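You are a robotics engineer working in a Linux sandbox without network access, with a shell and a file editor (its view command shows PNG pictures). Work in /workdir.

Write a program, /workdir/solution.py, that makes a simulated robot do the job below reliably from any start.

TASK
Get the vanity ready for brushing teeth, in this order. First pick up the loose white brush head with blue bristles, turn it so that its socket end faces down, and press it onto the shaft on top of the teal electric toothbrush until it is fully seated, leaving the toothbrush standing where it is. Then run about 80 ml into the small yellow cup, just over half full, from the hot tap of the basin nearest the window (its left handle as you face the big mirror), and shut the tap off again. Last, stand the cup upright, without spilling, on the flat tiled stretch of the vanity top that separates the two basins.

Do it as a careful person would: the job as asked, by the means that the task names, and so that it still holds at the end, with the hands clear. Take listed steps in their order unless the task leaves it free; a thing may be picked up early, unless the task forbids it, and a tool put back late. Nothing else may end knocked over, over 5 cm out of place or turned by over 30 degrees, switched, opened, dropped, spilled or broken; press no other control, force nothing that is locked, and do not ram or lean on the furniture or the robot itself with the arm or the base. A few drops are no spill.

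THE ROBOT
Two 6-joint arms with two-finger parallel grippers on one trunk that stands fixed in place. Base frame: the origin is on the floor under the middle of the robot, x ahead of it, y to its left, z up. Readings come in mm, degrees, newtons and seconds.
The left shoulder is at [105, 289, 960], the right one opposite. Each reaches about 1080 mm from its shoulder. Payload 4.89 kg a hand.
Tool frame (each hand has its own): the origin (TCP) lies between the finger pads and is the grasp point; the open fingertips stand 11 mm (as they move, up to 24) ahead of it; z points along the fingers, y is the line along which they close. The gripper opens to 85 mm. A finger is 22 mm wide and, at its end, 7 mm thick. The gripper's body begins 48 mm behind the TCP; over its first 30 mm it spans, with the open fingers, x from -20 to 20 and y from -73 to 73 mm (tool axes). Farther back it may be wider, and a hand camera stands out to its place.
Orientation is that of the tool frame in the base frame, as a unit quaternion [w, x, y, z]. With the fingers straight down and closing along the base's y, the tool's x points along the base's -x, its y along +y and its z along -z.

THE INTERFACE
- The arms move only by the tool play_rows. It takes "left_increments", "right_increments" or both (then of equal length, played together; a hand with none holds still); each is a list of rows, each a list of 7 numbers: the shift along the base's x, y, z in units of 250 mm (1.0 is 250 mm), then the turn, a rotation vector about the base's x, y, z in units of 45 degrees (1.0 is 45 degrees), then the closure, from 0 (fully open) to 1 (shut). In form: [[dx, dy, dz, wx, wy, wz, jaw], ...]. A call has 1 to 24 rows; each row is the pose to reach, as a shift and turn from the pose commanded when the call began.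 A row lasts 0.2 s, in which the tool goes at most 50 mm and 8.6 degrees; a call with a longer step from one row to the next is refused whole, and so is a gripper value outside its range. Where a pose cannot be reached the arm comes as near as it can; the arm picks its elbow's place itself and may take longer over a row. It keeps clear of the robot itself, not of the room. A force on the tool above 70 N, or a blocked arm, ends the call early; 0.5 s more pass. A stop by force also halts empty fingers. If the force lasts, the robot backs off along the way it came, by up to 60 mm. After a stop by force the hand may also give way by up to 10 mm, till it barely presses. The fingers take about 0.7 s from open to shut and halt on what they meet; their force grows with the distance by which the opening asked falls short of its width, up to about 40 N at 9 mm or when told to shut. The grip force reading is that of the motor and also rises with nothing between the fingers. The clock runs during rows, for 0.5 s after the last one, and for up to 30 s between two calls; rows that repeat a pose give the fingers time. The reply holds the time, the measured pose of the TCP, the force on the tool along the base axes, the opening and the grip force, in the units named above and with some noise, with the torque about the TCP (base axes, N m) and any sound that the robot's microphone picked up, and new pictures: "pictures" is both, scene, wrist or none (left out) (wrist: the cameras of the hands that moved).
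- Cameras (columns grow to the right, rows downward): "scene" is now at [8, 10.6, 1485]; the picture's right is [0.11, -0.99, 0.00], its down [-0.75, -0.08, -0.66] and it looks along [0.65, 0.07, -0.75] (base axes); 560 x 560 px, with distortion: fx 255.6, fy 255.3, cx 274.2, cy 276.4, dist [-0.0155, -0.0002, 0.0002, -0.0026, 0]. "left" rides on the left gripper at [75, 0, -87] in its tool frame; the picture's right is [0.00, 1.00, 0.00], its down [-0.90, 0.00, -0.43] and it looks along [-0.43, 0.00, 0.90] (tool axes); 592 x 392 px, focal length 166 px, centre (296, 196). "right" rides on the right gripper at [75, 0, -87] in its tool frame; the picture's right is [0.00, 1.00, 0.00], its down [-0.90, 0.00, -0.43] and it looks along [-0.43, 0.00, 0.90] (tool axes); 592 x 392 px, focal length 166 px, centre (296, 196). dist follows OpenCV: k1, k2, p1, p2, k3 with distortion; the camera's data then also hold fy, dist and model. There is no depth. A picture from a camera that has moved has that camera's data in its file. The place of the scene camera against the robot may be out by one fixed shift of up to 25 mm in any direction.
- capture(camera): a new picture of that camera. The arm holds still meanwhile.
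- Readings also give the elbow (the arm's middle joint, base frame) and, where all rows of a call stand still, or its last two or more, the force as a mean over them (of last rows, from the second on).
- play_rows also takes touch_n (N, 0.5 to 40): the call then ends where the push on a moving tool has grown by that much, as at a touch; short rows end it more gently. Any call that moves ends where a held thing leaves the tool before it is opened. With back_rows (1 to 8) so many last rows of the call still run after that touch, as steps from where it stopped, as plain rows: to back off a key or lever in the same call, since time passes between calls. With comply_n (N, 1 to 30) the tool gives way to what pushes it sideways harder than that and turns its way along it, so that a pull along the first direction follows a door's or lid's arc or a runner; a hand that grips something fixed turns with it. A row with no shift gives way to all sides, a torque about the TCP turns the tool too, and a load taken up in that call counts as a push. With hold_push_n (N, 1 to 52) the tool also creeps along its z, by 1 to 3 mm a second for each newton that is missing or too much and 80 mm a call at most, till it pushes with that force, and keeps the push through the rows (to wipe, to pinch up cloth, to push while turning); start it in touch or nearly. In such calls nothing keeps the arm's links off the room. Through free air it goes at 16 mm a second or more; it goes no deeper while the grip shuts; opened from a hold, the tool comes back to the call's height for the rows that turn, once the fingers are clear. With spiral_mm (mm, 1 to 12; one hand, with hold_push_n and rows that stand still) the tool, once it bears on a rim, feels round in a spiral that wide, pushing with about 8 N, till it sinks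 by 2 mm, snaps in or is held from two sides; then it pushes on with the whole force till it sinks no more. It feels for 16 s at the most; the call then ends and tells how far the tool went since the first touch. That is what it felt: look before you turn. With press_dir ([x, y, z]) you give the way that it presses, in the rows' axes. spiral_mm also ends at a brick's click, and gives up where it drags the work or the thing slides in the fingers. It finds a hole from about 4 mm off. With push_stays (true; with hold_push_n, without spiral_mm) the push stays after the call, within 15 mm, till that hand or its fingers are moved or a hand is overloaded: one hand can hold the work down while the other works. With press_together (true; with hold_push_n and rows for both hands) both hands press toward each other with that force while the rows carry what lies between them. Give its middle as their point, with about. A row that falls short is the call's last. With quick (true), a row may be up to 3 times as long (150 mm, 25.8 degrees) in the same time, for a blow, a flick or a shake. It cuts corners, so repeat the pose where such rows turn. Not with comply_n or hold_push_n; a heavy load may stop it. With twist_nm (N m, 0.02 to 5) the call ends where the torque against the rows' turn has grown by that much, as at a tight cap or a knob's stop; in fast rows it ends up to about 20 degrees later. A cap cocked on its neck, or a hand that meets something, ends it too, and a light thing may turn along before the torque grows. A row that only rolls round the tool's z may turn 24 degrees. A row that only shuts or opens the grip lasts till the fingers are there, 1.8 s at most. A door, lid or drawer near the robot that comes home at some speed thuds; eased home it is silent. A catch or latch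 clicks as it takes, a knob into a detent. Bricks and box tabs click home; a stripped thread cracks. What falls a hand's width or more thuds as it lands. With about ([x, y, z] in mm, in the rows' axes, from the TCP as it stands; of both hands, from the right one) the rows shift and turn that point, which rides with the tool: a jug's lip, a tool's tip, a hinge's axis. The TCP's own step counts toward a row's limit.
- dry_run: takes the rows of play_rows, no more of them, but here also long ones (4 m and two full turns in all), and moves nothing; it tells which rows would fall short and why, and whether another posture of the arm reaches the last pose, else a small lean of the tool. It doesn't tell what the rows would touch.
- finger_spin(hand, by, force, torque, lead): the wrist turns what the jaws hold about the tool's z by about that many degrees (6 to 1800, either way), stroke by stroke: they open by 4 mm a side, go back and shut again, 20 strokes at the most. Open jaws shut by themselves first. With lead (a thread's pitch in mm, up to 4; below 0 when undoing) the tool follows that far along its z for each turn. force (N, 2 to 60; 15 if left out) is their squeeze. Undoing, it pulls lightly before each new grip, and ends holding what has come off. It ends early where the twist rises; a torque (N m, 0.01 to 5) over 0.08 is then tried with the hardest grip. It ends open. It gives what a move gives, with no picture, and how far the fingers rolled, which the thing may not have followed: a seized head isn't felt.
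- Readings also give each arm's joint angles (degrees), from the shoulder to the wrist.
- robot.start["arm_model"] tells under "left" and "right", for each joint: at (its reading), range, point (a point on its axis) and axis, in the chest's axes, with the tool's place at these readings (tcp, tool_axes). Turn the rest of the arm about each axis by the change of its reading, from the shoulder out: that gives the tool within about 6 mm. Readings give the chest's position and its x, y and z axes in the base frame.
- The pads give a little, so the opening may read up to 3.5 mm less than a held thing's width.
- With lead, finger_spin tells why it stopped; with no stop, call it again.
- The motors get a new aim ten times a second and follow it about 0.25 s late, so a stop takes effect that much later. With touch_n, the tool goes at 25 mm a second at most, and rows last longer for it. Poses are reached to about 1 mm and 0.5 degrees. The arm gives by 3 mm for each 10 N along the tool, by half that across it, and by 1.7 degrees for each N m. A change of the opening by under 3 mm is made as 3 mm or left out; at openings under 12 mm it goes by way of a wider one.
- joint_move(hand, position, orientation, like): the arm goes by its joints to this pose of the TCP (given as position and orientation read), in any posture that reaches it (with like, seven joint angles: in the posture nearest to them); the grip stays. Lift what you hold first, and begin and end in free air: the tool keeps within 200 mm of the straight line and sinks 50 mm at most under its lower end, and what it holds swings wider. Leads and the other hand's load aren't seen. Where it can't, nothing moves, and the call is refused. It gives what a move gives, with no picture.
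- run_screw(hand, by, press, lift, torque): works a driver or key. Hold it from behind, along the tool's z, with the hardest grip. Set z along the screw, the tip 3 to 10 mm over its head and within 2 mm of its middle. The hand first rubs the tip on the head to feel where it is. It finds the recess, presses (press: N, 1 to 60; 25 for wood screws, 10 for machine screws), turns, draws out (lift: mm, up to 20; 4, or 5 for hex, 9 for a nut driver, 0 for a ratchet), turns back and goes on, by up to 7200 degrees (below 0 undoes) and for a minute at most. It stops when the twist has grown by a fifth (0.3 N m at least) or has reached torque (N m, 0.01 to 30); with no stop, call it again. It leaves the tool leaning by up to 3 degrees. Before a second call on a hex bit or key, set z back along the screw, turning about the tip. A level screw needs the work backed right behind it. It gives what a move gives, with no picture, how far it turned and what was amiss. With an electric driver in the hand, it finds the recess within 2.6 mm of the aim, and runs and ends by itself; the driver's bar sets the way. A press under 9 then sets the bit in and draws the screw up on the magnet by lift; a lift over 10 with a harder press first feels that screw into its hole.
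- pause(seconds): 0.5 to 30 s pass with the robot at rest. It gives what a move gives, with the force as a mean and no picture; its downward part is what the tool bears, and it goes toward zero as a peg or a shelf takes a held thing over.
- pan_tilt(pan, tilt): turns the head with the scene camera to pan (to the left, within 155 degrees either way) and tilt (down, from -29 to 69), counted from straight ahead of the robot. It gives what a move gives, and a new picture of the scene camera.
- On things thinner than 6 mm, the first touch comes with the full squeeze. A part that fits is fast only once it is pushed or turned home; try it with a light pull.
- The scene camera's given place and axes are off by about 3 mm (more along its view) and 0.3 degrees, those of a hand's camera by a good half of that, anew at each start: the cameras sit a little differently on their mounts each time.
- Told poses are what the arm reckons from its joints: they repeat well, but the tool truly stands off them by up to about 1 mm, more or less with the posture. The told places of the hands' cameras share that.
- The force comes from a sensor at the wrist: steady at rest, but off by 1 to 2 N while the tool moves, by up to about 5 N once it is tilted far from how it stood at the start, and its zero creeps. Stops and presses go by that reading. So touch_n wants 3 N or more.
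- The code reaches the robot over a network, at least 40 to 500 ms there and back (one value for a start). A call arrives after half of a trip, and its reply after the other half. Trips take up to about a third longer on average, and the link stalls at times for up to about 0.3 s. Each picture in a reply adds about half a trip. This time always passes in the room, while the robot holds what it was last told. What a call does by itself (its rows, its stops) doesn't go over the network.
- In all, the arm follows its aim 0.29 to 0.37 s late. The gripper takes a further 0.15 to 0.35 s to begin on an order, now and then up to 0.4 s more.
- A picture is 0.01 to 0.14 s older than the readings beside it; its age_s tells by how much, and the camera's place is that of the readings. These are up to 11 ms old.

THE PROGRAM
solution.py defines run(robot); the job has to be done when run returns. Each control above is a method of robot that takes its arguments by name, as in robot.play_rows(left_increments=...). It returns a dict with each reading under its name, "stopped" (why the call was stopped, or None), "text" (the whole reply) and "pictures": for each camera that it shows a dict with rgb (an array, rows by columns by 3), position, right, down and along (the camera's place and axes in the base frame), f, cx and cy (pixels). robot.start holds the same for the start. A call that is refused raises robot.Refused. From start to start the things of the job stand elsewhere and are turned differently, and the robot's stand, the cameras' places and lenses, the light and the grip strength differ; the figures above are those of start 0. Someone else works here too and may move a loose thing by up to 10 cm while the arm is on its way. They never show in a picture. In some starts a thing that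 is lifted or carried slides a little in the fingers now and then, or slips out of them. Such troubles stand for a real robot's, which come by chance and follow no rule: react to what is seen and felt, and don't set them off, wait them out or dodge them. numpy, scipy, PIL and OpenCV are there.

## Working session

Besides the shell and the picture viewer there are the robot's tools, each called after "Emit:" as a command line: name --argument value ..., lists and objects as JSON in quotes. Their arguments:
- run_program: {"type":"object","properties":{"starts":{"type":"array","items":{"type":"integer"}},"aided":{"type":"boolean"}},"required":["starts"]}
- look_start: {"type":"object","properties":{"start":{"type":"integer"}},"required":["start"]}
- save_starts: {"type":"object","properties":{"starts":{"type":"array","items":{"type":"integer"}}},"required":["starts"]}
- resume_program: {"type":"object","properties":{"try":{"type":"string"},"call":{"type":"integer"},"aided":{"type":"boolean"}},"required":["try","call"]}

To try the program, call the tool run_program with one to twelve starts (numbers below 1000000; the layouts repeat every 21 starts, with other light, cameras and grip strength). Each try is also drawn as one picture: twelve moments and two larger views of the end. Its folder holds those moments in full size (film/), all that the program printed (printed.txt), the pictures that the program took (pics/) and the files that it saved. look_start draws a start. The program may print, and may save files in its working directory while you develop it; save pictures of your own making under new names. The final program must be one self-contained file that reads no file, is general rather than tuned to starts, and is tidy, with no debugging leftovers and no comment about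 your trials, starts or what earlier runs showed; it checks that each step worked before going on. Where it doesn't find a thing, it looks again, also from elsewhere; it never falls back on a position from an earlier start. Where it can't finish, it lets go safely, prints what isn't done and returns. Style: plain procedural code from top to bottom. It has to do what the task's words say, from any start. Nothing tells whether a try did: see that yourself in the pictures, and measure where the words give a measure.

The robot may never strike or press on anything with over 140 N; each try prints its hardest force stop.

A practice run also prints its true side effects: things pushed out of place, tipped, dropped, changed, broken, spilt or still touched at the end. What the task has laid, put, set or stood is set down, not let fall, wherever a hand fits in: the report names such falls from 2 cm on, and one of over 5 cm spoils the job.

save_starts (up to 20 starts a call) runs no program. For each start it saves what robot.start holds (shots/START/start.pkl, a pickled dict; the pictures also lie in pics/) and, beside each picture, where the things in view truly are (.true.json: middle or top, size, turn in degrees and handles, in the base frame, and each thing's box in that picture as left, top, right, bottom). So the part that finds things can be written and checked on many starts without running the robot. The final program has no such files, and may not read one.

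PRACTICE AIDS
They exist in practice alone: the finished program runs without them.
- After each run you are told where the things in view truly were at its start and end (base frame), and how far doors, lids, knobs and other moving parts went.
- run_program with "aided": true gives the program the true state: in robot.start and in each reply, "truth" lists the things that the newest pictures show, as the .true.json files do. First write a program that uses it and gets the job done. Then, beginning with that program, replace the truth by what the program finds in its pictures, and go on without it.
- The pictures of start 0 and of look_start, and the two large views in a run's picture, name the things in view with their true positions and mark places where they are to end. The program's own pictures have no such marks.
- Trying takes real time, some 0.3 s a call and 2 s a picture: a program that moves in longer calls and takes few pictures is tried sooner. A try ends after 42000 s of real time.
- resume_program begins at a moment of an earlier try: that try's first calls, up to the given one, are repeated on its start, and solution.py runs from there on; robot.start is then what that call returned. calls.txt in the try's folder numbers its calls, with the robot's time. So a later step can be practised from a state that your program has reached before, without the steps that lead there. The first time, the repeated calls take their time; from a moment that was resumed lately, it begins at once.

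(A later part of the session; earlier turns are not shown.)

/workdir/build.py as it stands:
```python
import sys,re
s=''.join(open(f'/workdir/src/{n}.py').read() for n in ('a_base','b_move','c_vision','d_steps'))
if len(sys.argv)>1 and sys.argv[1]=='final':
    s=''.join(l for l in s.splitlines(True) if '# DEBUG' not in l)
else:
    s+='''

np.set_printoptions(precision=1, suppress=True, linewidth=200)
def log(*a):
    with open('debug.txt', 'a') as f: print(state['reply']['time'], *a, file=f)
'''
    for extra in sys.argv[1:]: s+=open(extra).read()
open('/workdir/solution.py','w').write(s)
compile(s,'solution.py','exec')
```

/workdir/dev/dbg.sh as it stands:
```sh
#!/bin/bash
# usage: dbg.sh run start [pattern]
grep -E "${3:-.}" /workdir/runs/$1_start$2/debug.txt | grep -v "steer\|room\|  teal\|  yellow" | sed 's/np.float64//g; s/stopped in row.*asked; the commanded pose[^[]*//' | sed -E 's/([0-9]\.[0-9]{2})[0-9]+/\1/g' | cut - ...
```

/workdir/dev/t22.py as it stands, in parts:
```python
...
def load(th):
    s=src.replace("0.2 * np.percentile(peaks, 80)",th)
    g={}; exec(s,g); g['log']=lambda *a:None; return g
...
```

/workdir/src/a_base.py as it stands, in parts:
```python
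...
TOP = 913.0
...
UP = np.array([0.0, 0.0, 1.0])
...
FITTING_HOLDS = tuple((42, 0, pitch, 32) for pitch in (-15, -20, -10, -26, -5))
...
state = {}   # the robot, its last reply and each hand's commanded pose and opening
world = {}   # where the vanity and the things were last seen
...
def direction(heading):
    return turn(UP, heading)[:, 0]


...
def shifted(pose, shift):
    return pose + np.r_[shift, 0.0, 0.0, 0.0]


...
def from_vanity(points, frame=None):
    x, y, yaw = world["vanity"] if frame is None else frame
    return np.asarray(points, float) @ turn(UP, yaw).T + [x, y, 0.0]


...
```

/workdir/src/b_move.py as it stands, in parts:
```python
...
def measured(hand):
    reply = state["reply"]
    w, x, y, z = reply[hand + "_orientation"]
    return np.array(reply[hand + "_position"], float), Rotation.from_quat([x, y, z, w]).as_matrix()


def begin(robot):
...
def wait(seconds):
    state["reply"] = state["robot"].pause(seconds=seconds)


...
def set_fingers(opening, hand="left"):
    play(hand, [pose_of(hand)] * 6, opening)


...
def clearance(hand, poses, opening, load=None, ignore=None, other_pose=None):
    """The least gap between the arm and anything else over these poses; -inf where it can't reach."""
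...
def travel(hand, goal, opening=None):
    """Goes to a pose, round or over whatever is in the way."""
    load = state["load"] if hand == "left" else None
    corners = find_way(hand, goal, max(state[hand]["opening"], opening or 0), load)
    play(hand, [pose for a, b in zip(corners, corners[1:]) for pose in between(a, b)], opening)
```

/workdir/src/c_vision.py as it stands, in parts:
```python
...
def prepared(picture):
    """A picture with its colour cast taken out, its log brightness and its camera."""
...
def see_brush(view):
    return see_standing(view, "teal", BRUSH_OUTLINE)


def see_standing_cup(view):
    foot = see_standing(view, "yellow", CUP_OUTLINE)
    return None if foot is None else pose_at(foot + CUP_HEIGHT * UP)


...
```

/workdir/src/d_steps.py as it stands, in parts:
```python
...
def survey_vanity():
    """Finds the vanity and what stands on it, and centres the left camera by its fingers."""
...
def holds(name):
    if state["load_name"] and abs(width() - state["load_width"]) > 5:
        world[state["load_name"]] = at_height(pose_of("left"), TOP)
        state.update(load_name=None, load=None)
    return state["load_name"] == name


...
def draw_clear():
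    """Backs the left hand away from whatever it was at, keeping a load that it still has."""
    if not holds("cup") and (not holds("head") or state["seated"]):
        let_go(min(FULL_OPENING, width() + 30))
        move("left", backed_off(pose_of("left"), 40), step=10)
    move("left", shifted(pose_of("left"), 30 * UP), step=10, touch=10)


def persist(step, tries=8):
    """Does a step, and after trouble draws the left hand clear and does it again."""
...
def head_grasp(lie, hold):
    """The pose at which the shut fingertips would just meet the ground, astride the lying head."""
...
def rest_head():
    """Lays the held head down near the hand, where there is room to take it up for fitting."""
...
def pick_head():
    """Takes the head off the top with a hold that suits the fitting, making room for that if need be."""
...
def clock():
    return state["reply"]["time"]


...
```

```bash
cd /workdir && bash dev/dbg.sh 037 216 'TRUE|lie|bristles|head|touched|grip|set down|poke|stop' | cut -c1-200 | head -120
```

```text
64.8 TRUE {'centre': [567.0, 313.0, 920.0], 'yaw': 115.0, 'tilt': 90, 'foot_top_z': [912.0, 928.0]}
69.2 TRUE {'centre': [567.0, 313.0, 920.0], 'yaw': 115.0, 'tilt': 90, 'foot_top_z': [912.0, 928.0]}
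71.2 TRUE {'centre': [567.0, 313.0, 920.0], 'yaw': 115.0, 'tilt': 90, 'foot_top_z': [912.0, 928.0]}
71.2 TRUE {'centre': [567.0, 313.0, 920.0], 'yaw': 115.0, 'tilt': 90, 'foot_top_z': [912.0, 928.0]}
74.5 TRUE {'centre': [567.0, 313.0, 920.0], 'yaw': 115.0, 'tilt': 90, 'foot_top_z': [912.0, 928.0]}
74.5    bristles [577.3 408.1 777. ] 1.0 1
76.3 TRUE {'centre': [567.0, 313.0, 920.0], 'yaw': 115.0, 'tilt': 90, 'foot_top_z': [912.0, 928.0]}
76.3    bristles [577.3 408.1 777. ] 1.0 2
78.9 TRUE {'centre': [567.0, 313.0, 920.0], 'yaw': 115.0, 'tilt': 90, 'foot_top_z': [912.0, 928.0]}
78.9    bristles [577.3 408.1 777. ] 1.0 3
81.9 TRUE {'centre': [567.0, 313.0, 920.0], 'yaw': 115.0, 'tilt': 90, 'foot_top_z': [912.0, 928.0]}
81.9    bristles [588.5 333.7 923. ] 2.0 4
84.6 TRUE {'centre': [567.0, 313.0, 920.0], 'yaw': 115.0, 'tilt': 90, 'foot_top_z': [912.0, 928.0]}
84.6    bristles [588.6 332.7 925. ] 3.0 5
86.9 TRUE {'centre': [567.0, 313.0, 920.0], 'yaw': 115.0, 'tilt': 90, 'foot_top_z': [912.0, 928.0]}
89.1 TRUE {'centre': [567.0, 313.0, 920.0], 'yaw': 115.0, 'tilt': 90, 'foot_top_z': [912.0, 928.0]}
91.1 TRUE {'centre': [567.0, 313.0, 920.0], 'yaw': 115.0, 'tilt': 90, 'foot_top_z': [912.0, 928.0]}
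93.1 TRUE {'centre': [567.0, 313.0, 920.0], 'yaw': 115.0, 'tilt': 90, 'foot_top_z': [912.0, 928.0]}
93.1    bristles [588.5 333.7 921. ] 3.99 4
93.1    lie [534.6 298.3 921.   22.9  -6. ] 0.97 63.08
93.1    head hold [534.6 298.3 920.   22.9   0. ] (10, 180, 0, 24)
108.4 TRUE {'centre': [567.0, 313.0, 920.0], 'yaw': 115.0, 'tilt': 90, 'foot_top_z': [912.0, 928.0]}
108.4 head [531.7 298.9 920.   21.1   0. ] 0.91 66 12 0.49
110.6 TRUE {'centre': [567.0, 313.0, 920.0], 'yaw': 115.0, 'tilt': 90, 'foot_top_z': [912.0, 928.0]}
110.6 head [531.3 298.4 920.   20.2   0. ] 0.89 65 12 0.45
115.4 stop left [541.5 302.2 936.9] [0.3, -0.8, -0.1]
115.4    touched -0.09 -0.10
120.8    grip head 14.1 21.3
134.1 stop left [602.8 205.5 937.8] [0.3, 0.7, -0.5]
134.1    set down 0.85
144.1 TRUE {'centre': [624.0, 188.0, 920.0], 'yaw': 45.0, 'tilt': 90, 'foot_top_z': [912.0, 928.0]}
144.1    bristles [438.7 286.1 999. ] 1.0 1
147.1 TRUE {'centre': [624.0, 188.0, 920.0], 'yaw': 45.0, 'tilt': 90, 'foot_top_z': [912.0, 928.0]}
147.1    bristles [438.7 286.1 999. ] 1.0 2
150.1 TRUE {'centre': [624.0, 188.0, 920.0], 'yaw': 45.0, 'tilt': 90, 'foot_top_z': [912.0, 928.0]}
150.1    bristles [646.7 173.5 919. ] 1.98 3
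152.1 TRUE {'centre': [624.0, 188.0, 920.0], 'yaw': 45.0, 'tilt': 90, 'foot_top_z': [912.0, 928.0]}
152.1    bristles [646.9 173.5 917. ] 2.96 4
154.3 TRUE {'centre': [624.0, 188.0, 920.0], 'yaw': 45.0, 'tilt': 90, 'foot_top_z': [912.0, 928.0]}
156.3 TRUE {'centre': [624.0, 188.0, 920.0], 'yaw': 45.0, 'tilt': 90, 'foot_top_z': [912.0, 928.0]}
158.3 TRUE {'centre': [624.0, 188.0, 920.0], 'yaw': 45.0, 'tilt': 90, 'foot_top_z': [912.0, 928.0]}
160.3 TRUE {'centre': [624.0, 188.0, 920.0], 'yaw': 45.0, 'tilt': 90, 'foot_top_z': [912.0, 928.0]}
160.3    bristles [647.6 173.4 919. ] 3.9 4
160.3    lie [596.5 212.2 920.8 -45.   -3.7] 0.95 63.54
160.3    head hold [596.5 212.2 920.  -45.    0. ] (42, 0, -15, 32)
168.4 TRUE {'centre': [624.0, 188.0, 920.0], 'yaw': 45.0, 'tilt': 90, 'foot_top_z': [912.0, 928.0]}
168.4 head [594.3 211.7 920.  -44.3   0. ] 0.96 63 9 0.38
170.6 TRUE {'centre': [624.0, 188.0, 920.0], 'yaw': 45.0, 'tilt': 90, 'foot_top_z': [912.0, 928.0]}
170.6 head [595.8 211.1 920.  -44.7   0. ] 0.98 63 8 0.16
176.1 stop left [629.9 178.2 938.5] [-0.3, 1.2, 1.0]
176.1    touched -0.58 -0.52
181.7    grip head 14.1 21.2
186.4 TRUE {'centre': [624.0, 188.0, 940.0], 'yaw': 42.0, 'tilt': 90, 'foot_top_z': [931.0, 948.0]}
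188.8 stop left stopped in row 5 (left hand): the held thing left the tool; the commanded pose is now the measured one [ 556.   161.3 1017.4] [-0.5, -0.2, -1.0]
199.9 TRUE {'centre': [539.0, 151.0, 922.0], 'yaw': -171.0, 'tilt': 90, 'foot_top_z': [910.0, 933.0]}
199.9    bristles [438.8 290.3 993. ] 1.0 1
201.7 TRUE {'centre': [539.0, 151.0, 922.0], 'yaw': -171.0, 'tilt': 90, 'foot_top_z': [910.0, 933.0]}
201.7    bristles [543.9 123.1 923. ] 2.0 2
204.8 TRUE {'centre': [539.0, 151.0, 922.0], 'yaw': -171.0, 'tilt': 90, 'foot_top_z': [910.0, 933.0]}
204.8    bristles [544.2 123.4 925. ] 2.99 3
207.4 TRUE {'centre': [539.0, 151.0, 922.0], 'yaw': -171.0, 'tilt': 90, 'foot_top_z': [910.0, 933.0]}
209.9 TRUE {'centre': [539.0, 151.0, 922.0], 'yaw': -171.0, 'tilt': 90, 'foot_top_z': [910.0, 933.0]}
211.9 TRUE {'centre': [539.0, 151.0, 922.0], 'yaw': -171.0, 'tilt': 90, 'foot_top_z': [910.0, 933.0]}
213.9 TRUE {'centre': [539.0, 151.0, 922.0], 'yaw': -171.0, 'tilt': 90, 'foot_top_z': [910.0, 933.0]}
213.9    bristles [544.1 122.6 925. ] 2.98 4
213.9    lie [530.2 186.6 922.7 -80.2  -5.1] 0.89 64.98
213.9    head hold [530.2 186.6 920.  -80.2   0. ] (10, 0, 0, 24)
225.7 TRUE {'centre': [539.0, 151.0, 922.0], 'yaw': -171.0, 'tilt': 90, 'foot_top_z': [910.0, 933.0]}
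225.7 head [529.8 185.3 920.  -81.6   0. ] 0.93 67 4 0.46
228.0 TRUE {'centre': [539.0, 151.0, 922.0], 'yaw': -171.0, 'tilt': 90, 'foot_top_z': [910.0, 933.0]}
228.0 head [529.5 184.6 920.  -79.8   0. ] 0.95 70 2 0.04
228.0 head [392.8 247.  920.   42.4   0. ] 0.44 65 -2 -0.32
233.0 stop left [531.9 174.5 936.9] [0.4, -0.1, 0.4]
233.0    touched -0.09 -0.10
238.7    grip head 12.8 20.4
245.4 stop left [595.2 188.1 938.1] [0.6, 0.2, 0.0]
245.4    set down 1.09
252.8 TRUE {'centre': [619.0, 189.0, 922.0], 'yaw': -90.0, 'tilt': 90, 'foot_top_z': [910.0, 933.0]}
252.8    bristles [694.1 194.8 777. ] 1.0 1
254.6 TRUE {'centre': [619.0, 189.0, 922.0], 'yaw': -90.0, 'tilt': 90, 'foot_top_z': [910.0, 933.0]}
254.6    bristles [646.9 191.3 925. ] 2.0 2
257.6 TRUE {'centre': [619.0, 189.0, 922.0], 'yaw': -90.0, 'tilt': 90, 'foot_top_z': [910.0, 933.0]}
257.6    bristles [647.  191.3 923. ] 3.0 3
260.4 TRUE {'centre': [619.0, 189.0, 922.0], 'yaw': -90.0, 'tilt': 90, 'foot_top_z': [910.0, 933.0]}
262.4 TRUE {'centre': [619.0, 189.0, 922.0], 'yaw': -90.0, 'tilt': 90, 'foot_top_z': [910.0, 933.0]}
264.4 TRUE {'centre': [619.0, 189.0, 922.0], 'yaw': -90.0, 'tilt': 90, 'foot_top_z': [910.0, 933.0]}
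266.4 TRUE {'centre': [619.0, 189.0, 922.0], 'yaw': -90.0, 'tilt': 90, 'foot_top_z': [910.0, 933.0]}
266.4    bristles [647.6 192.1 925. ] 3.99 4
266.4    lie [583.8 190.5 918.7  -2.1  -1.7] 0.96 63.49
266.4    head hold [583.8 190.5 920.   -2.1   0. ] (42, 0, -15, 32)
275.2 TRUE {'centre': [619.0, 189.0, 922.0], 'yaw': -90.0, 'tilt': 90, 'foot_top_z': [910.0, 933.0]}
275.2 head [582.5 189.6 920.   -2.1   0. ] 0.95 66 4 0.4
277.4 TRUE {'centre': [619.0, 189.0, 922.0], 'yaw': -90.0, 'tilt': 90, 'foot_top_z': [910.0, 933.0]}
277.4 head [582.6 189.5 920.   -1.8   0. ] 0.99 66 4 0.3
277.4 head [ 514.6   75.9  920.  -174.1    0. ] 0.53 69 -2 0.16
277.4 head [ 511.8   72.5  920.  -179.8    0. ] 0.54 65 -2 0.16
282.9 stop left [630.  187.8 938.4] [0.0, 1.6, 0.0]
282.9    touched -0.58 -0.62
288.5    grip head 13.2 21.0
292.9 TRUE {'centre': [619.0, 189.0, 942.0], 'yaw': -92.0, 'tilt': 90, 'foot_top_z': [930.0, 953.0]}
295.9 stop left stopped in row 9 (left hand): the held thing left the tool; the commanded pose is now the measured one [ 524.7  171.6 1011.5] [0.2, -0.2, -0.9]
306.6 TRUE {'centre': [525.0, 125.0, 922.0], 'yaw': -112.0, 'tilt': 90, 'foot_top_z': [910.0, 933.0]}
306.6    bristles [557.4  84.6 777. ] 1.0 1
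308.4 TRUE {'centre': [525.0, 125.0, 922.0], 'yaw': -112.0, 'tilt': 90, 'foot_top_z': [910.0, 933.0]}
308.4    bristles [546.9 109.8 917. ] 1.99 2
311.5 TRUE {'centre': [525.0, 125.0, 922.0], 'yaw': -112.0, 'tilt': 90, 'foot_top_z': [910.0, 933.0]}
311.5    bristles [546.8 109.6 921. ] 2.95 3
314.1 TRUE {'centre': [525.0, 125.0, 922.0], 'yaw': -112.0, 'tilt': 90, 'foot_top_z': [910.0, 933.0]}
316.2 TRUE {'centre': [525.0, 125.0, 922.0], 'yaw': -112.0, 'tilt': 90, 'foot_top_z': [910.0, 933.0]}
319.0 TRUE {'centre': [525.0, 125.0, 922.0], 'yaw': -112.0, 'tilt': 90, 'foot_top_z': [910.0, 933.0]}
321.0 TRUE {'centre': [525.0, 125.0, 922.0], 'yaw': -112.0, 'tilt': 90, 'foot_top_z': [910.0, 933.0]}
321.0    bristles [548.6 111.9 923. ] 2.98 4
321.0    lie [491.7 140.3 919.3 -22.4  -2.1] 0.93 63.25
321.0    head hold [491.7 140.3 920.  -22.4   0. ] (25, 0, 20, 24)
332.1 TRUE {'centre': [525.0, 125.0, 922.0], 'yaw': -112.0, 'tilt': 90, 'foot_top_z': [910.0, 933.0]}
332.1 head [492.8 140.1 920.  -23.5   0. ] 0.99 67 -4 0.33
334.2 TRUE {'centre': [525.0, 125.0, 922.0], 'yaw': -112.0, 'tilt': 90, 'foot_top_z': [910.0, 933.0]}
334.2 head [492.7 138.9 920.  -22.8   0. ] 0.98 70 -3 0.02
338.9 stop left [509.6 131.8 939.3] [0.0, -0.1, -0.1]
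338.9    touched -0.09 -0.01
```

View /workdir/runs/037_start216/film.png

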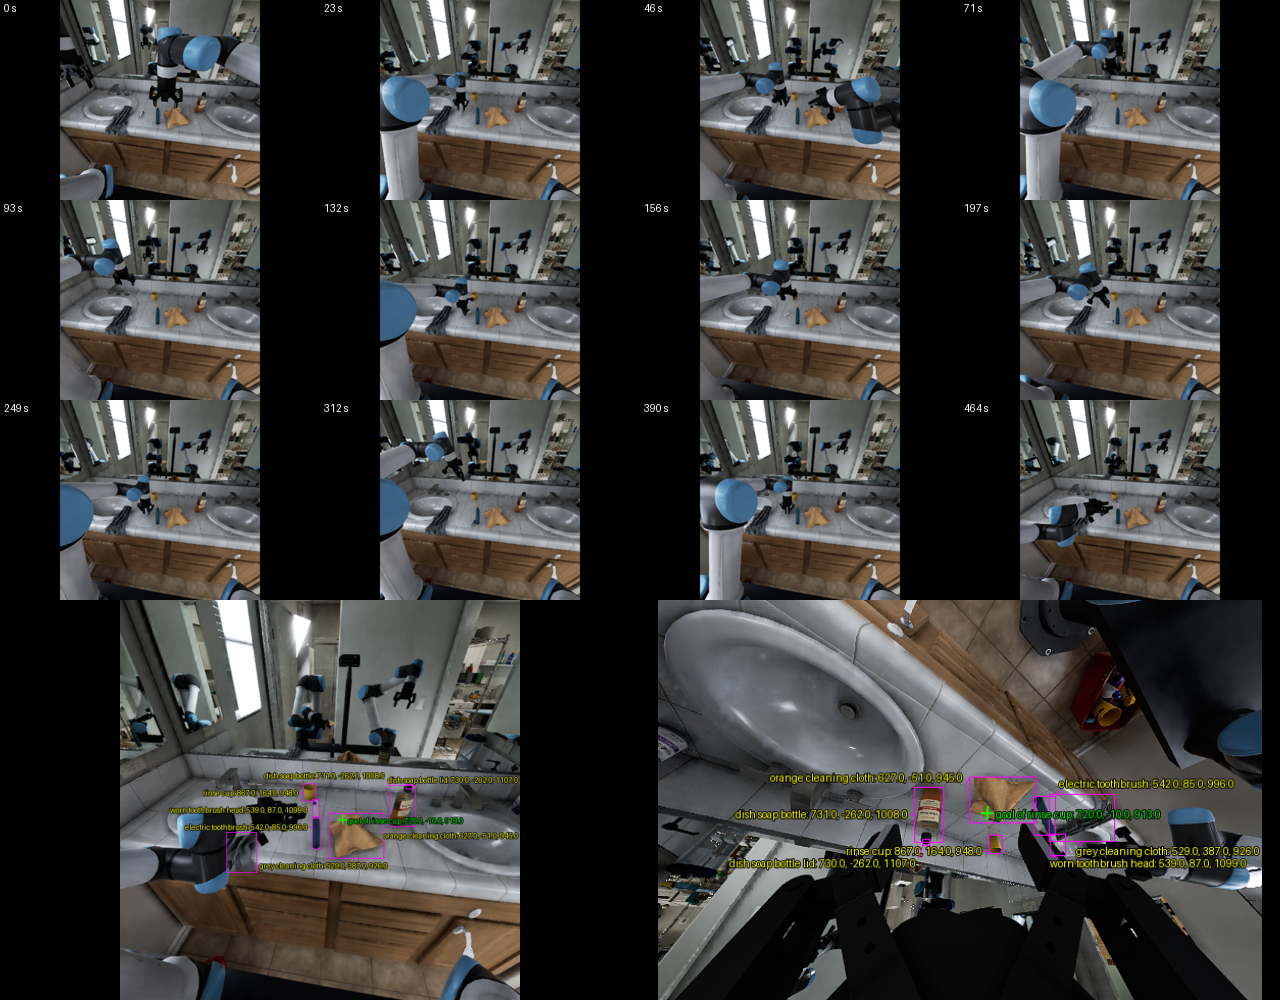

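```bash
cd /workdir && bash dev/dbg.sh 037 216 'lie|head hold|touched|grip|set down|poke|stop|sight|holder|sank|push' | cut -c1-200 | tail -32
cat > dev/x_hdrop.py <<'EOF'

def look(hand="left"):
    r = state["robot"].capture(camera=hand)
    state["truth"] = r.get("truth")
    view = prepared(r["pictures"][hand])
    view["position"] -= state[hand]["camera_aside"] * measured(hand)[1][:, 1]
    if "vanity" in world:
        found = {"brush": see_brush(view), "cup": see_standing_cup(view)}
        view["found"] = {name: place for name, place in found.items() if place is not None}
        world.update(view["found"])
    for t in state["truth"] or []:
        if WATCH in t["name"]:
            line = {k: v for k, v in t.items() if k not in ("box", "name", "size", "boxes")}
            if line != state.get("last_true"):
                log("TRUE", line)
            state["last_true"] = line
    return view

WATCH = "toothbrush head"
def run(robot):
    begin(robot)
    survey_vanity()
    def again():
        if holds("head") and state["hold"] not in FITTING_HOLDS: rest_head()
        if not holds("head"): pick_head()
    for place, heading in drops():
        try:
            t0 = clock()
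            persist(again, 3)
            print("in hand after", round(clock() - t0), state["hold"])
            lie = np.r_[np.array(place) - 35 * direction(heading), heading, 0.0]
            pose = head_grasp(lie, state["hold"])
            while clearance("left", [pose], 20.0, state["load"]) < 3 and pose[2] < 1100:
                pose = shifted(pose, 5 * UP)
            travel("left", pose)
            set_fingers(40.0); wait(1)
            log("DROPPED", place, heading, pose); print("dropped", np.round(place), heading, pose[2].round())
            holds("head"); draw_clear()
        except Trouble as e:
            print(place, "FAILED", e); return
    t0 = clock()
    persist(again, 3)
    print("in hand after", round(clock() - t0), state["hold"])
EOF
cat > /tmp/d1.py <<'EOF'
def drops():
    c = world["clutter"]; c = c[c[:, 3] < TOP + 100]
    yield from_vanity([-170, -186, TOP + 35]), 0
    yield np.r_[c[:, :2].mean(0), TOP + 40], 30
    yield from_vanity([-40, -80, TOP + 20]), -30
EOF
python build.py dev/x_hdrop.py /tmp/d1.py
```

```text
371.6    head hold [582.6 191.2 920.   -2.1   0. ] (42, 0, -15, 32)
387.0 stop left [629.5 189.8 938.6] [-0.3, 1.6, -0.3]
387.0    touched -0.33 -0.42
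392.4    grip head 13.2 20.6
403.9    sight 0.49 ((0.04), (-0.30), (-0.60))
407.9    holder 0.95 [539.1  87.2 913. ] [40.9 -0.  31.7] 75.0
414.0 stop left [ 523.5  100.7 1124.9] [-0.1, -3.1, 0.1]
414.0    poke [0. 0. 0.] [-0.8  0.1 -1.9] -1.4 [-0.1, -3.1, 0.1]
415.1    push 1124.7 [0.7, -3.3, 5.0] []
416.1    push 1124.6 [-1.1, -3.0, 12.4] []
416.1    sank 0.00
422.1 stop left [ 524.8   99.6 1124.7] [0.1, -2.4, 0.0]
422.1    poke [ 0.9 -0.9  0. ] [ 0.5 -0.9 -2.1] -1.7 [0.1, -2.4, 0.0]
423.2    push 1124.6 [-0.2, -1.4, 5.8] []
424.2    push 1124.5 [-1.4, -1.6, 12.6] []
424.2    sank -0.07
438.5 stop left [ 523.3  102.3 1124.8] [0.4, -2.2, -0.1]
438.5    poke [-0.9  0.9  0. ] [-1.   1.7 -2. ] -1.1 [0.4, -2.2, -0.1]
439.5    push 1124.7 [0.8, -2.6, 4.6] []
440.5    push 1124.5 [0.2, -2.7, 11.7] []
441.5    push 1124.3 [-1.4, -1.2, 16.6] []
441.5    sank 0.10
447.6 stop left [ 524.8  102.1 1118.5] [0.3, -2.7, -2.3]
447.6    poke [0.9 0.9 0. ] [ 0.3  1.5 -8.3] -1.3 [0.3, -2.7, -2.3]
448.8    push 1118.1 [-0.6, -2.4, 2.1] []
449.8    push 1115.6 [-0.1, -1.2, 2.8] []
450.8    push 1114.4 [1.0, -2.2, 6.4] []
451.8    push 1113.1 [-0.8, -2.0, 10.1] []
452.9    push 1111.6 [-1.1, -2.9, 10.0] []
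452.9    sank 6.65
453.9    push 1108.8 [-0.4, -2.2, 10.7] ['heard: snap']
454.9    push 1108.8 [1.0, -2.4, 16.5] []
```

Emit:
resume_program --try "033_start200" --call 1 --aided true

```text
start 200: the program ran to its end; ended at 220 s after 136 calls; force stops 0; side effects: none; picture: runs/038_start200/film.png
truly, at the start (base frame, mm): electric toothbrush middle [511.0, 123.0, 996.0], turned -160.0 degrees; rinse cup middle [793.0, 149.0, 948.0], turned -76.0 degrees; vanity top top [670.0, -60.0, 913.0], turned 0.0 degrees; grey cleaning cloth middle [479.0, 337.0, 926.0], its own corners [[375.0, 253.0, 867.0], [620.0, 289.0, 933.0], [617.0, 368.0, 895.0], [363.0, 414.0, 874.0]], 36% lying open; orange cleaning cloth middle [577.0, -101.0, 945.0], its own corners [[544.0, -234.0, 916.0], [692.0, -111.0, 916.0], [634.0, -11.0, 916.0], [444.0, -50.0, 916.0]], 57% lying open; worn toothbrush head middle [565.0, 187.0, 920.0], turned 90.0 degrees
truly, at the end (base frame, mm): electric toothbrush middle [511.0, 123.0, 996.0], turned -160.0 degrees; rinse cup middle [793.0, 149.0, 948.0], turned -76.0 degrees; dish soap bottle lid middle [762.0, -312.0, 1107.0], turned to -0.0 degrees (shut 0.0, open 150.0); orange cleaning cloth middle [577.0, -101.0, 945.0], its own corners [[544.0, -234.0, 916.0], [692.0, -111.0, 916.0], [634.0, -11.0, 916.0], [444.0, -50.0, 916.0]], 57% lying open; dish soap bottle middle [763.0, -312.0, 1008.0], turned -62.0 degrees; worn toothbrush head middle [631.0, 132.0, 920.0], turned 43.0 degrees
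truly, parts that move: dish soap bottle lid turns from 0 (shut) to 150 (open) degrees: -0 at the start, -0 to -0 on the way, -0 at the end; window side cold tap turns from 0 (shut) to 80 (open) degrees: 0 at the start, 0 to 0 on the way, 0 at the end; window side hot tap turns from 0 (shut) to 80 (open) degrees: 0 at the start, 0 to 0 on the way, 0 at the end; electric toothbrush start button slides from 0 (shut) to 2 (open) mm: -0 at the start, -0 to -0 on the way, -0 at the end; window side drain stopper slides from 0 (shut) to 8 (open) mm: 0 at the start, 0 to 0 on the way, 0 at the end; window side top vanity drawer slides from 0 (shut) to 350 (open) mm: 0 at the start, 0 to 0 on the way, 0 at the end; window side drain lift rod slides from 0 (shut) to 24 (open) mm: -0 at the start, -0 to -0 on the way, -0 at the end; window side safety outlet test button slides from 0 (shut) to 2 (open) mm: -0 at the start, -0 to -0 on the way, -0 at the end
in hand after 21 (42, 0, -15, 32)
dropped [494. 330. 948.] 0 982.0
Trouble: the left arm did not get where it should
Trouble: the head was not found
Trouble: the head was not found
[ 575.2 -112.6  953. ] FAILED the trouble lasts
```

```bash
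cd /workdir && bash dev/dbg.sh 038 200 'TRUE|lie|bristles|head|touched|grip|set down|poke|stop|DROP|way' | cut -c1-220 | head -80
```

```text
6.5 TRUE {'centre': [565.0, 187.0, 920.0], 'yaw': 90.0, 'tilt': 90, 'foot_top_z': [912.0, 928.0]}
16.7 head [530.1 189.6 920.   -0.6   0. ] 0.92 62 -10 0.23
16.7    head hold [530.1 189.6 920.   -0.6   0. ] (42, 0, -15, 32)
20.0 head [531.3 190.2 920.   -0.9   0. ] 0.99 62 -9 0.46
20.0 head [409.9 179.4 920.   96.6   0. ] 0.48 64 10 0.4
22.3 head [530.9 191.  920.   -3.3   0. ] 0.99 63 -8 0.35
22.3 head [551.5  47.6 920.  177.1   0. ] 0.24 65 -10 -0.01
27.7 stop left [577.8 188.4 938.1] [0.0, -0.3, 1.4]
27.7    touched -0.82 -0.92
33.0    grip head 14.0 29.7
34.5    way 21 10 215 [20.  8.] 995.0
41.2 DROPPED [494.1 329.9 948. ] 0 [506.2 329.9 982.    0.  -15.    0. ]
49.9 TRUE {'centre': [493.0, 323.0, 947.0], 'yaw': 82.0, 'tilt': 81, 'foot_top_z': [930.0, 964.0]}
49.9    bristles [512. 296. 841.] 1.0 1
52.4    bristles [512. 296. 841.] 1.0 2
55.2    bristles [525.  311.9 945. ] 1.84 3
56.9    bristles [521.8 313.2 947. ] 2.6 4
66.4    bristles [521.2 312.7 947. ] 2.97 4
66.4    lie [458.4 325.4 945.5  -4.2   3. ] 1.0 63.59
66.4    head hold [458.4 325.4 945.5  -4.2   3. ] (40, 0, -48, 24)
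74.4 head [602.1 400.9 945.5  35.    3. ] 0.47 65 -8 0.5
74.4 head [457.  326.6 945.5  -3.1   3. ] 1.0 65 -9 0.92
74.4 head [512.9 323.6 945.5 176.6   3. ] 0.99 65 4 0.9
77.0 head [456.4 326.5 945.5  -3.5   3. ] 1.0 67 -9 1.05
81.6    touched -5.0 -4.59
87.1    grip head 13.7 27.3
88.6    way 23 14 376 [ 7. 20.] 1000.0
94.2 stop left [650.9 119.4 939.3] [1.1, -0.4, -0.5]
94.2    set down 2.03
98.9 stop left the left arm did not get where it should [670.1  99.4 963.1] [1.6, 0.0, -0.1]
101.8 stop left the left arm did not get where it should [669.7  99.7 964.4] [0.9, -0.6, 0.0]
106.5 TRUE {'centre': [631.0, 132.0, 920.0], 'yaw': 43.0, 'tilt': 85, 'foot_top_z': [908.0, 933.0]}
125.5    bristles [489.1 186.5 997. ] 1.0 7
128.3    bristles [489.1 186.5 997. ] 1.0 8
140.7 head [453.9  74.1 920.   90.8   0. ] 0.35 62 -5 0.28
159.3 stop left the left arm did not get where it should [ 595.8  -83.4 1298.5] [-0.9, -0.5, 0.1]
160.2    way 24 24 482 [-inf  20.] 1288.0
185.5    bristles [413.7  76.8 985. ] 1.0 7
188.1    bristles [413.7  76.8 985. ] 1.0 8
210.9 head [406.6 254.1 920.   -2.8   0. ] 0.44 63 5 0.41
219.5 stop left the left arm did not get where it should [ 594.9  -84.2 1299.9] [-1.0, -0.3, 0.3]
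```

View /workdir/runs/038_start200/film.png

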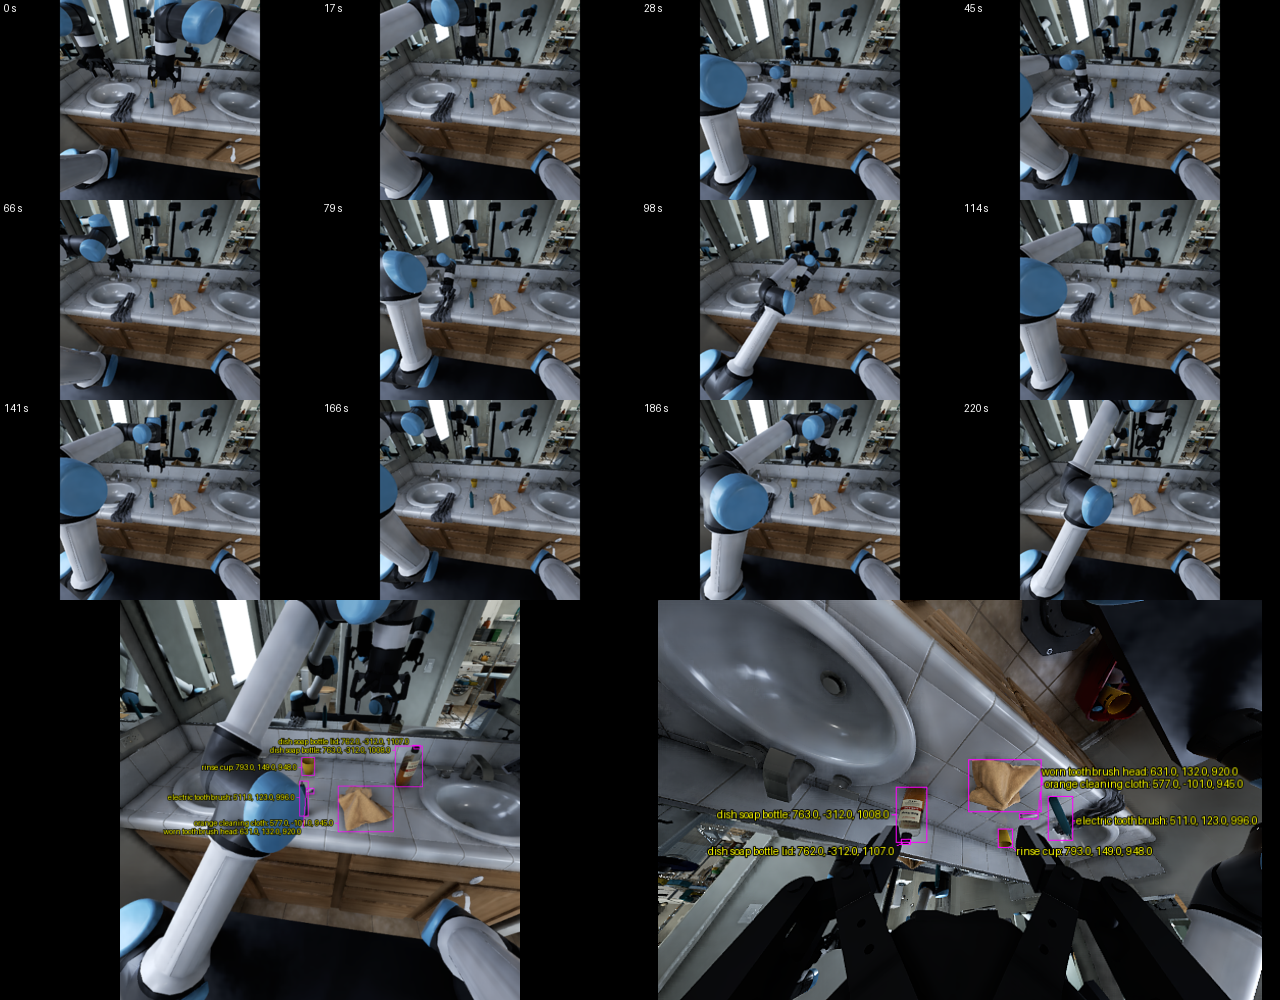

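```bash
cd /workdir && ls runs/038_start200/pics/*left.png | tr '\n' ' '; cat runs/038_start200/calls.txt | sed -n 50,80p | tr '\n' ';'; cat dev/mont.py
```

```text
runs/038_start200/pics/006_left.png runs/038_start200/pics/009_left.png runs/038_start200/pics/011_left.png runs/038_start200/pics/015_left.png runs/038_start200/pics/019_left.png runs/038_start200/pics/022_left.png runs/038_start200/pics/041_left.png runs/038_start200/pics/044_left.png runs/038_start200/pics/046_left.png runs/038_start200/pics/048_left.png runs/038_start200/pics/051_left.png runs/038_start200/pics/053_left.png runs/038_start200/pics/055_left.png runs/038_start200/pics/058_left.png runs/038_start200/pics/062_left.png runs/038_start200/pics/064_left.png runs/038_start200/pics/085_left.png runs/038_start200/pics/087_left.png runs/038_start200/pics/089_left.png runs/038_start200/pics/092_left.png runs/038_start200/pics/094_left.png runs/038_start200/pics/097_left.png runs/038_start200/pics/099_left.png runs/038_start200/pics/101_left.png runs/038_start200/pics/104_left.png runs/038_start200/pics/106_left.png runs/038_start200/pics/108_left.png runs/038_start200/pics/111_left.png runs/038_start200/pics/113_left.png runs/038_start200/pics/116_left.png runs/038_start200/pics/118_left.png runs/038_start200/pics/120_left.png runs/038_start200/pics/128_left.png runs/038_start200/pics/130_left.png runs/038_start200/pics/132_left.png runs/038_start200/pics/135_left.png runs/038_start200/pics/137_left.png runs/038_start200/pics/139_left.png runs/038_start200/pics/142_left.png runs/038_start200/pics/144_left.png runs/038_start200/pics/146_left.png runs/038_start200/pics/148_left.png runs/038_start200/pics/151_left.png runs/038_start200/pics/153_left.png runs/038_start200/pics/155_left.png runs/038_start200/pics/158_left.png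 runs/038_start200/pics/160_left.png runs/038_start200/pics/162_left.png 50 74.6 s capture;51 77.0 s play_rows;52 77.1 s capture;53 78.7 s play_rows;54 81.6 s play_rows;55 82.5 s play_rows;56 85.2 s play_rows;57 87.1 s play_rows;58 88.6 s play_rows;59 92.1 s play_rows;60 94.2 s play_rows;61 96.5 s play_rows;62 98.0 s play_rows;63 98.9 s play_rows;64 100.9 s play_rows;65 101.8 s play_rows;66 102.7 s play_rows;67 106.5 s play_rows;68 106.6 s capture;69 108.7 s play_rows;70 108.8 s capture;71 111.5 s play_rows;72 111.6 s capture;73 114.4 s play_rows;74 114.5 s capture;75 118.8 s play_rows;76 118.9 s capture;77 123.2 s play_rows;78 123.3 s capture;79 125.5 s play_rows;80 125.6 s capture;import sys,glob
from PIL import Image
def mont(files,out,cols=2,sc=1.5,crop=None):
    ims=[Image.open(f).convert('RGB') for f in files]
    if crop: ims=[i.crop(crop) for i in ims]
    ims=[i.resize((int(i.width*sc),int(i.height*sc)),Image.BICUBIC) for i in ims]
    w=max(i.width for i in ims);h=max(i.height for i in ims)
    M=Image.new('RGB',(w*cols,h*((len(ims)+cols-1)//cols)))
    for k,i in enumerate(ims): M.paste(i,((k%cols)*w,(k//cols)*h))
    M.save(out)
if __name__=='__main__':
    out,cols,sc=sys.argv[1],int(sys.argv[2]),float(sys.argv[3]); a=sys.argv[4:]; crop=None
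    if a[0].startswith('crop='): crop=tuple(map(int,a[0][5:].split(','))); a=a[1:]
    mont(a,out,cols,sc,crop)
```

```bash
cd /workdir && cat > dev/crops.py <<'EOF'
import sys,json,numpy as np
from PIL import Image
out=sys.argv[1]; p=np.array(list(map(float,sys.argv[2].split(',')))); half=int(sys.argv[3])
ims=[]
for f in sys.argv[4:]:
    j=json.load(open(f[:-4]+'.json'))
    A=np.array([j['right'],j['down'],j['along']]); l=A@(p-np.array(j['position']))
    u,v=j['cx']+j['f']*l[0]/l[2], j['cy']+j['f']*l[1]/l[2]
    ims.append(Image.open(f).convert('RGB').crop((int(u)-half,int(v)-half,int(u)+half,int(v)+half)).resize((320,320),Image.BICUBIC))
M=Image.new('RGB',(320*4,320*((len(ims)+3)//4)))
for k,i in enumerate(ims): M.paste(i,((k%4)*320,(k//4)*320))
M.save(out)
EOF
head -c 600 runs/038_start200/pics/085_left.json; python dev/crops.py /tmp/c.png 631,132,920 40 runs/038_start200/pics/{085,087,089,092,094,097,099,101}_left.png
```

```text
{"position": [569.4, 365.0, 1304.9], "right": [0.0067, 1.0, 0.0041], "down": [0.7599, -0.0078, 0.65], "along": [0.65, -0.0013, -0.76], "f": 165.7, "cx": 296.0, "cy": 196.0, "age_s": 0.04}
```

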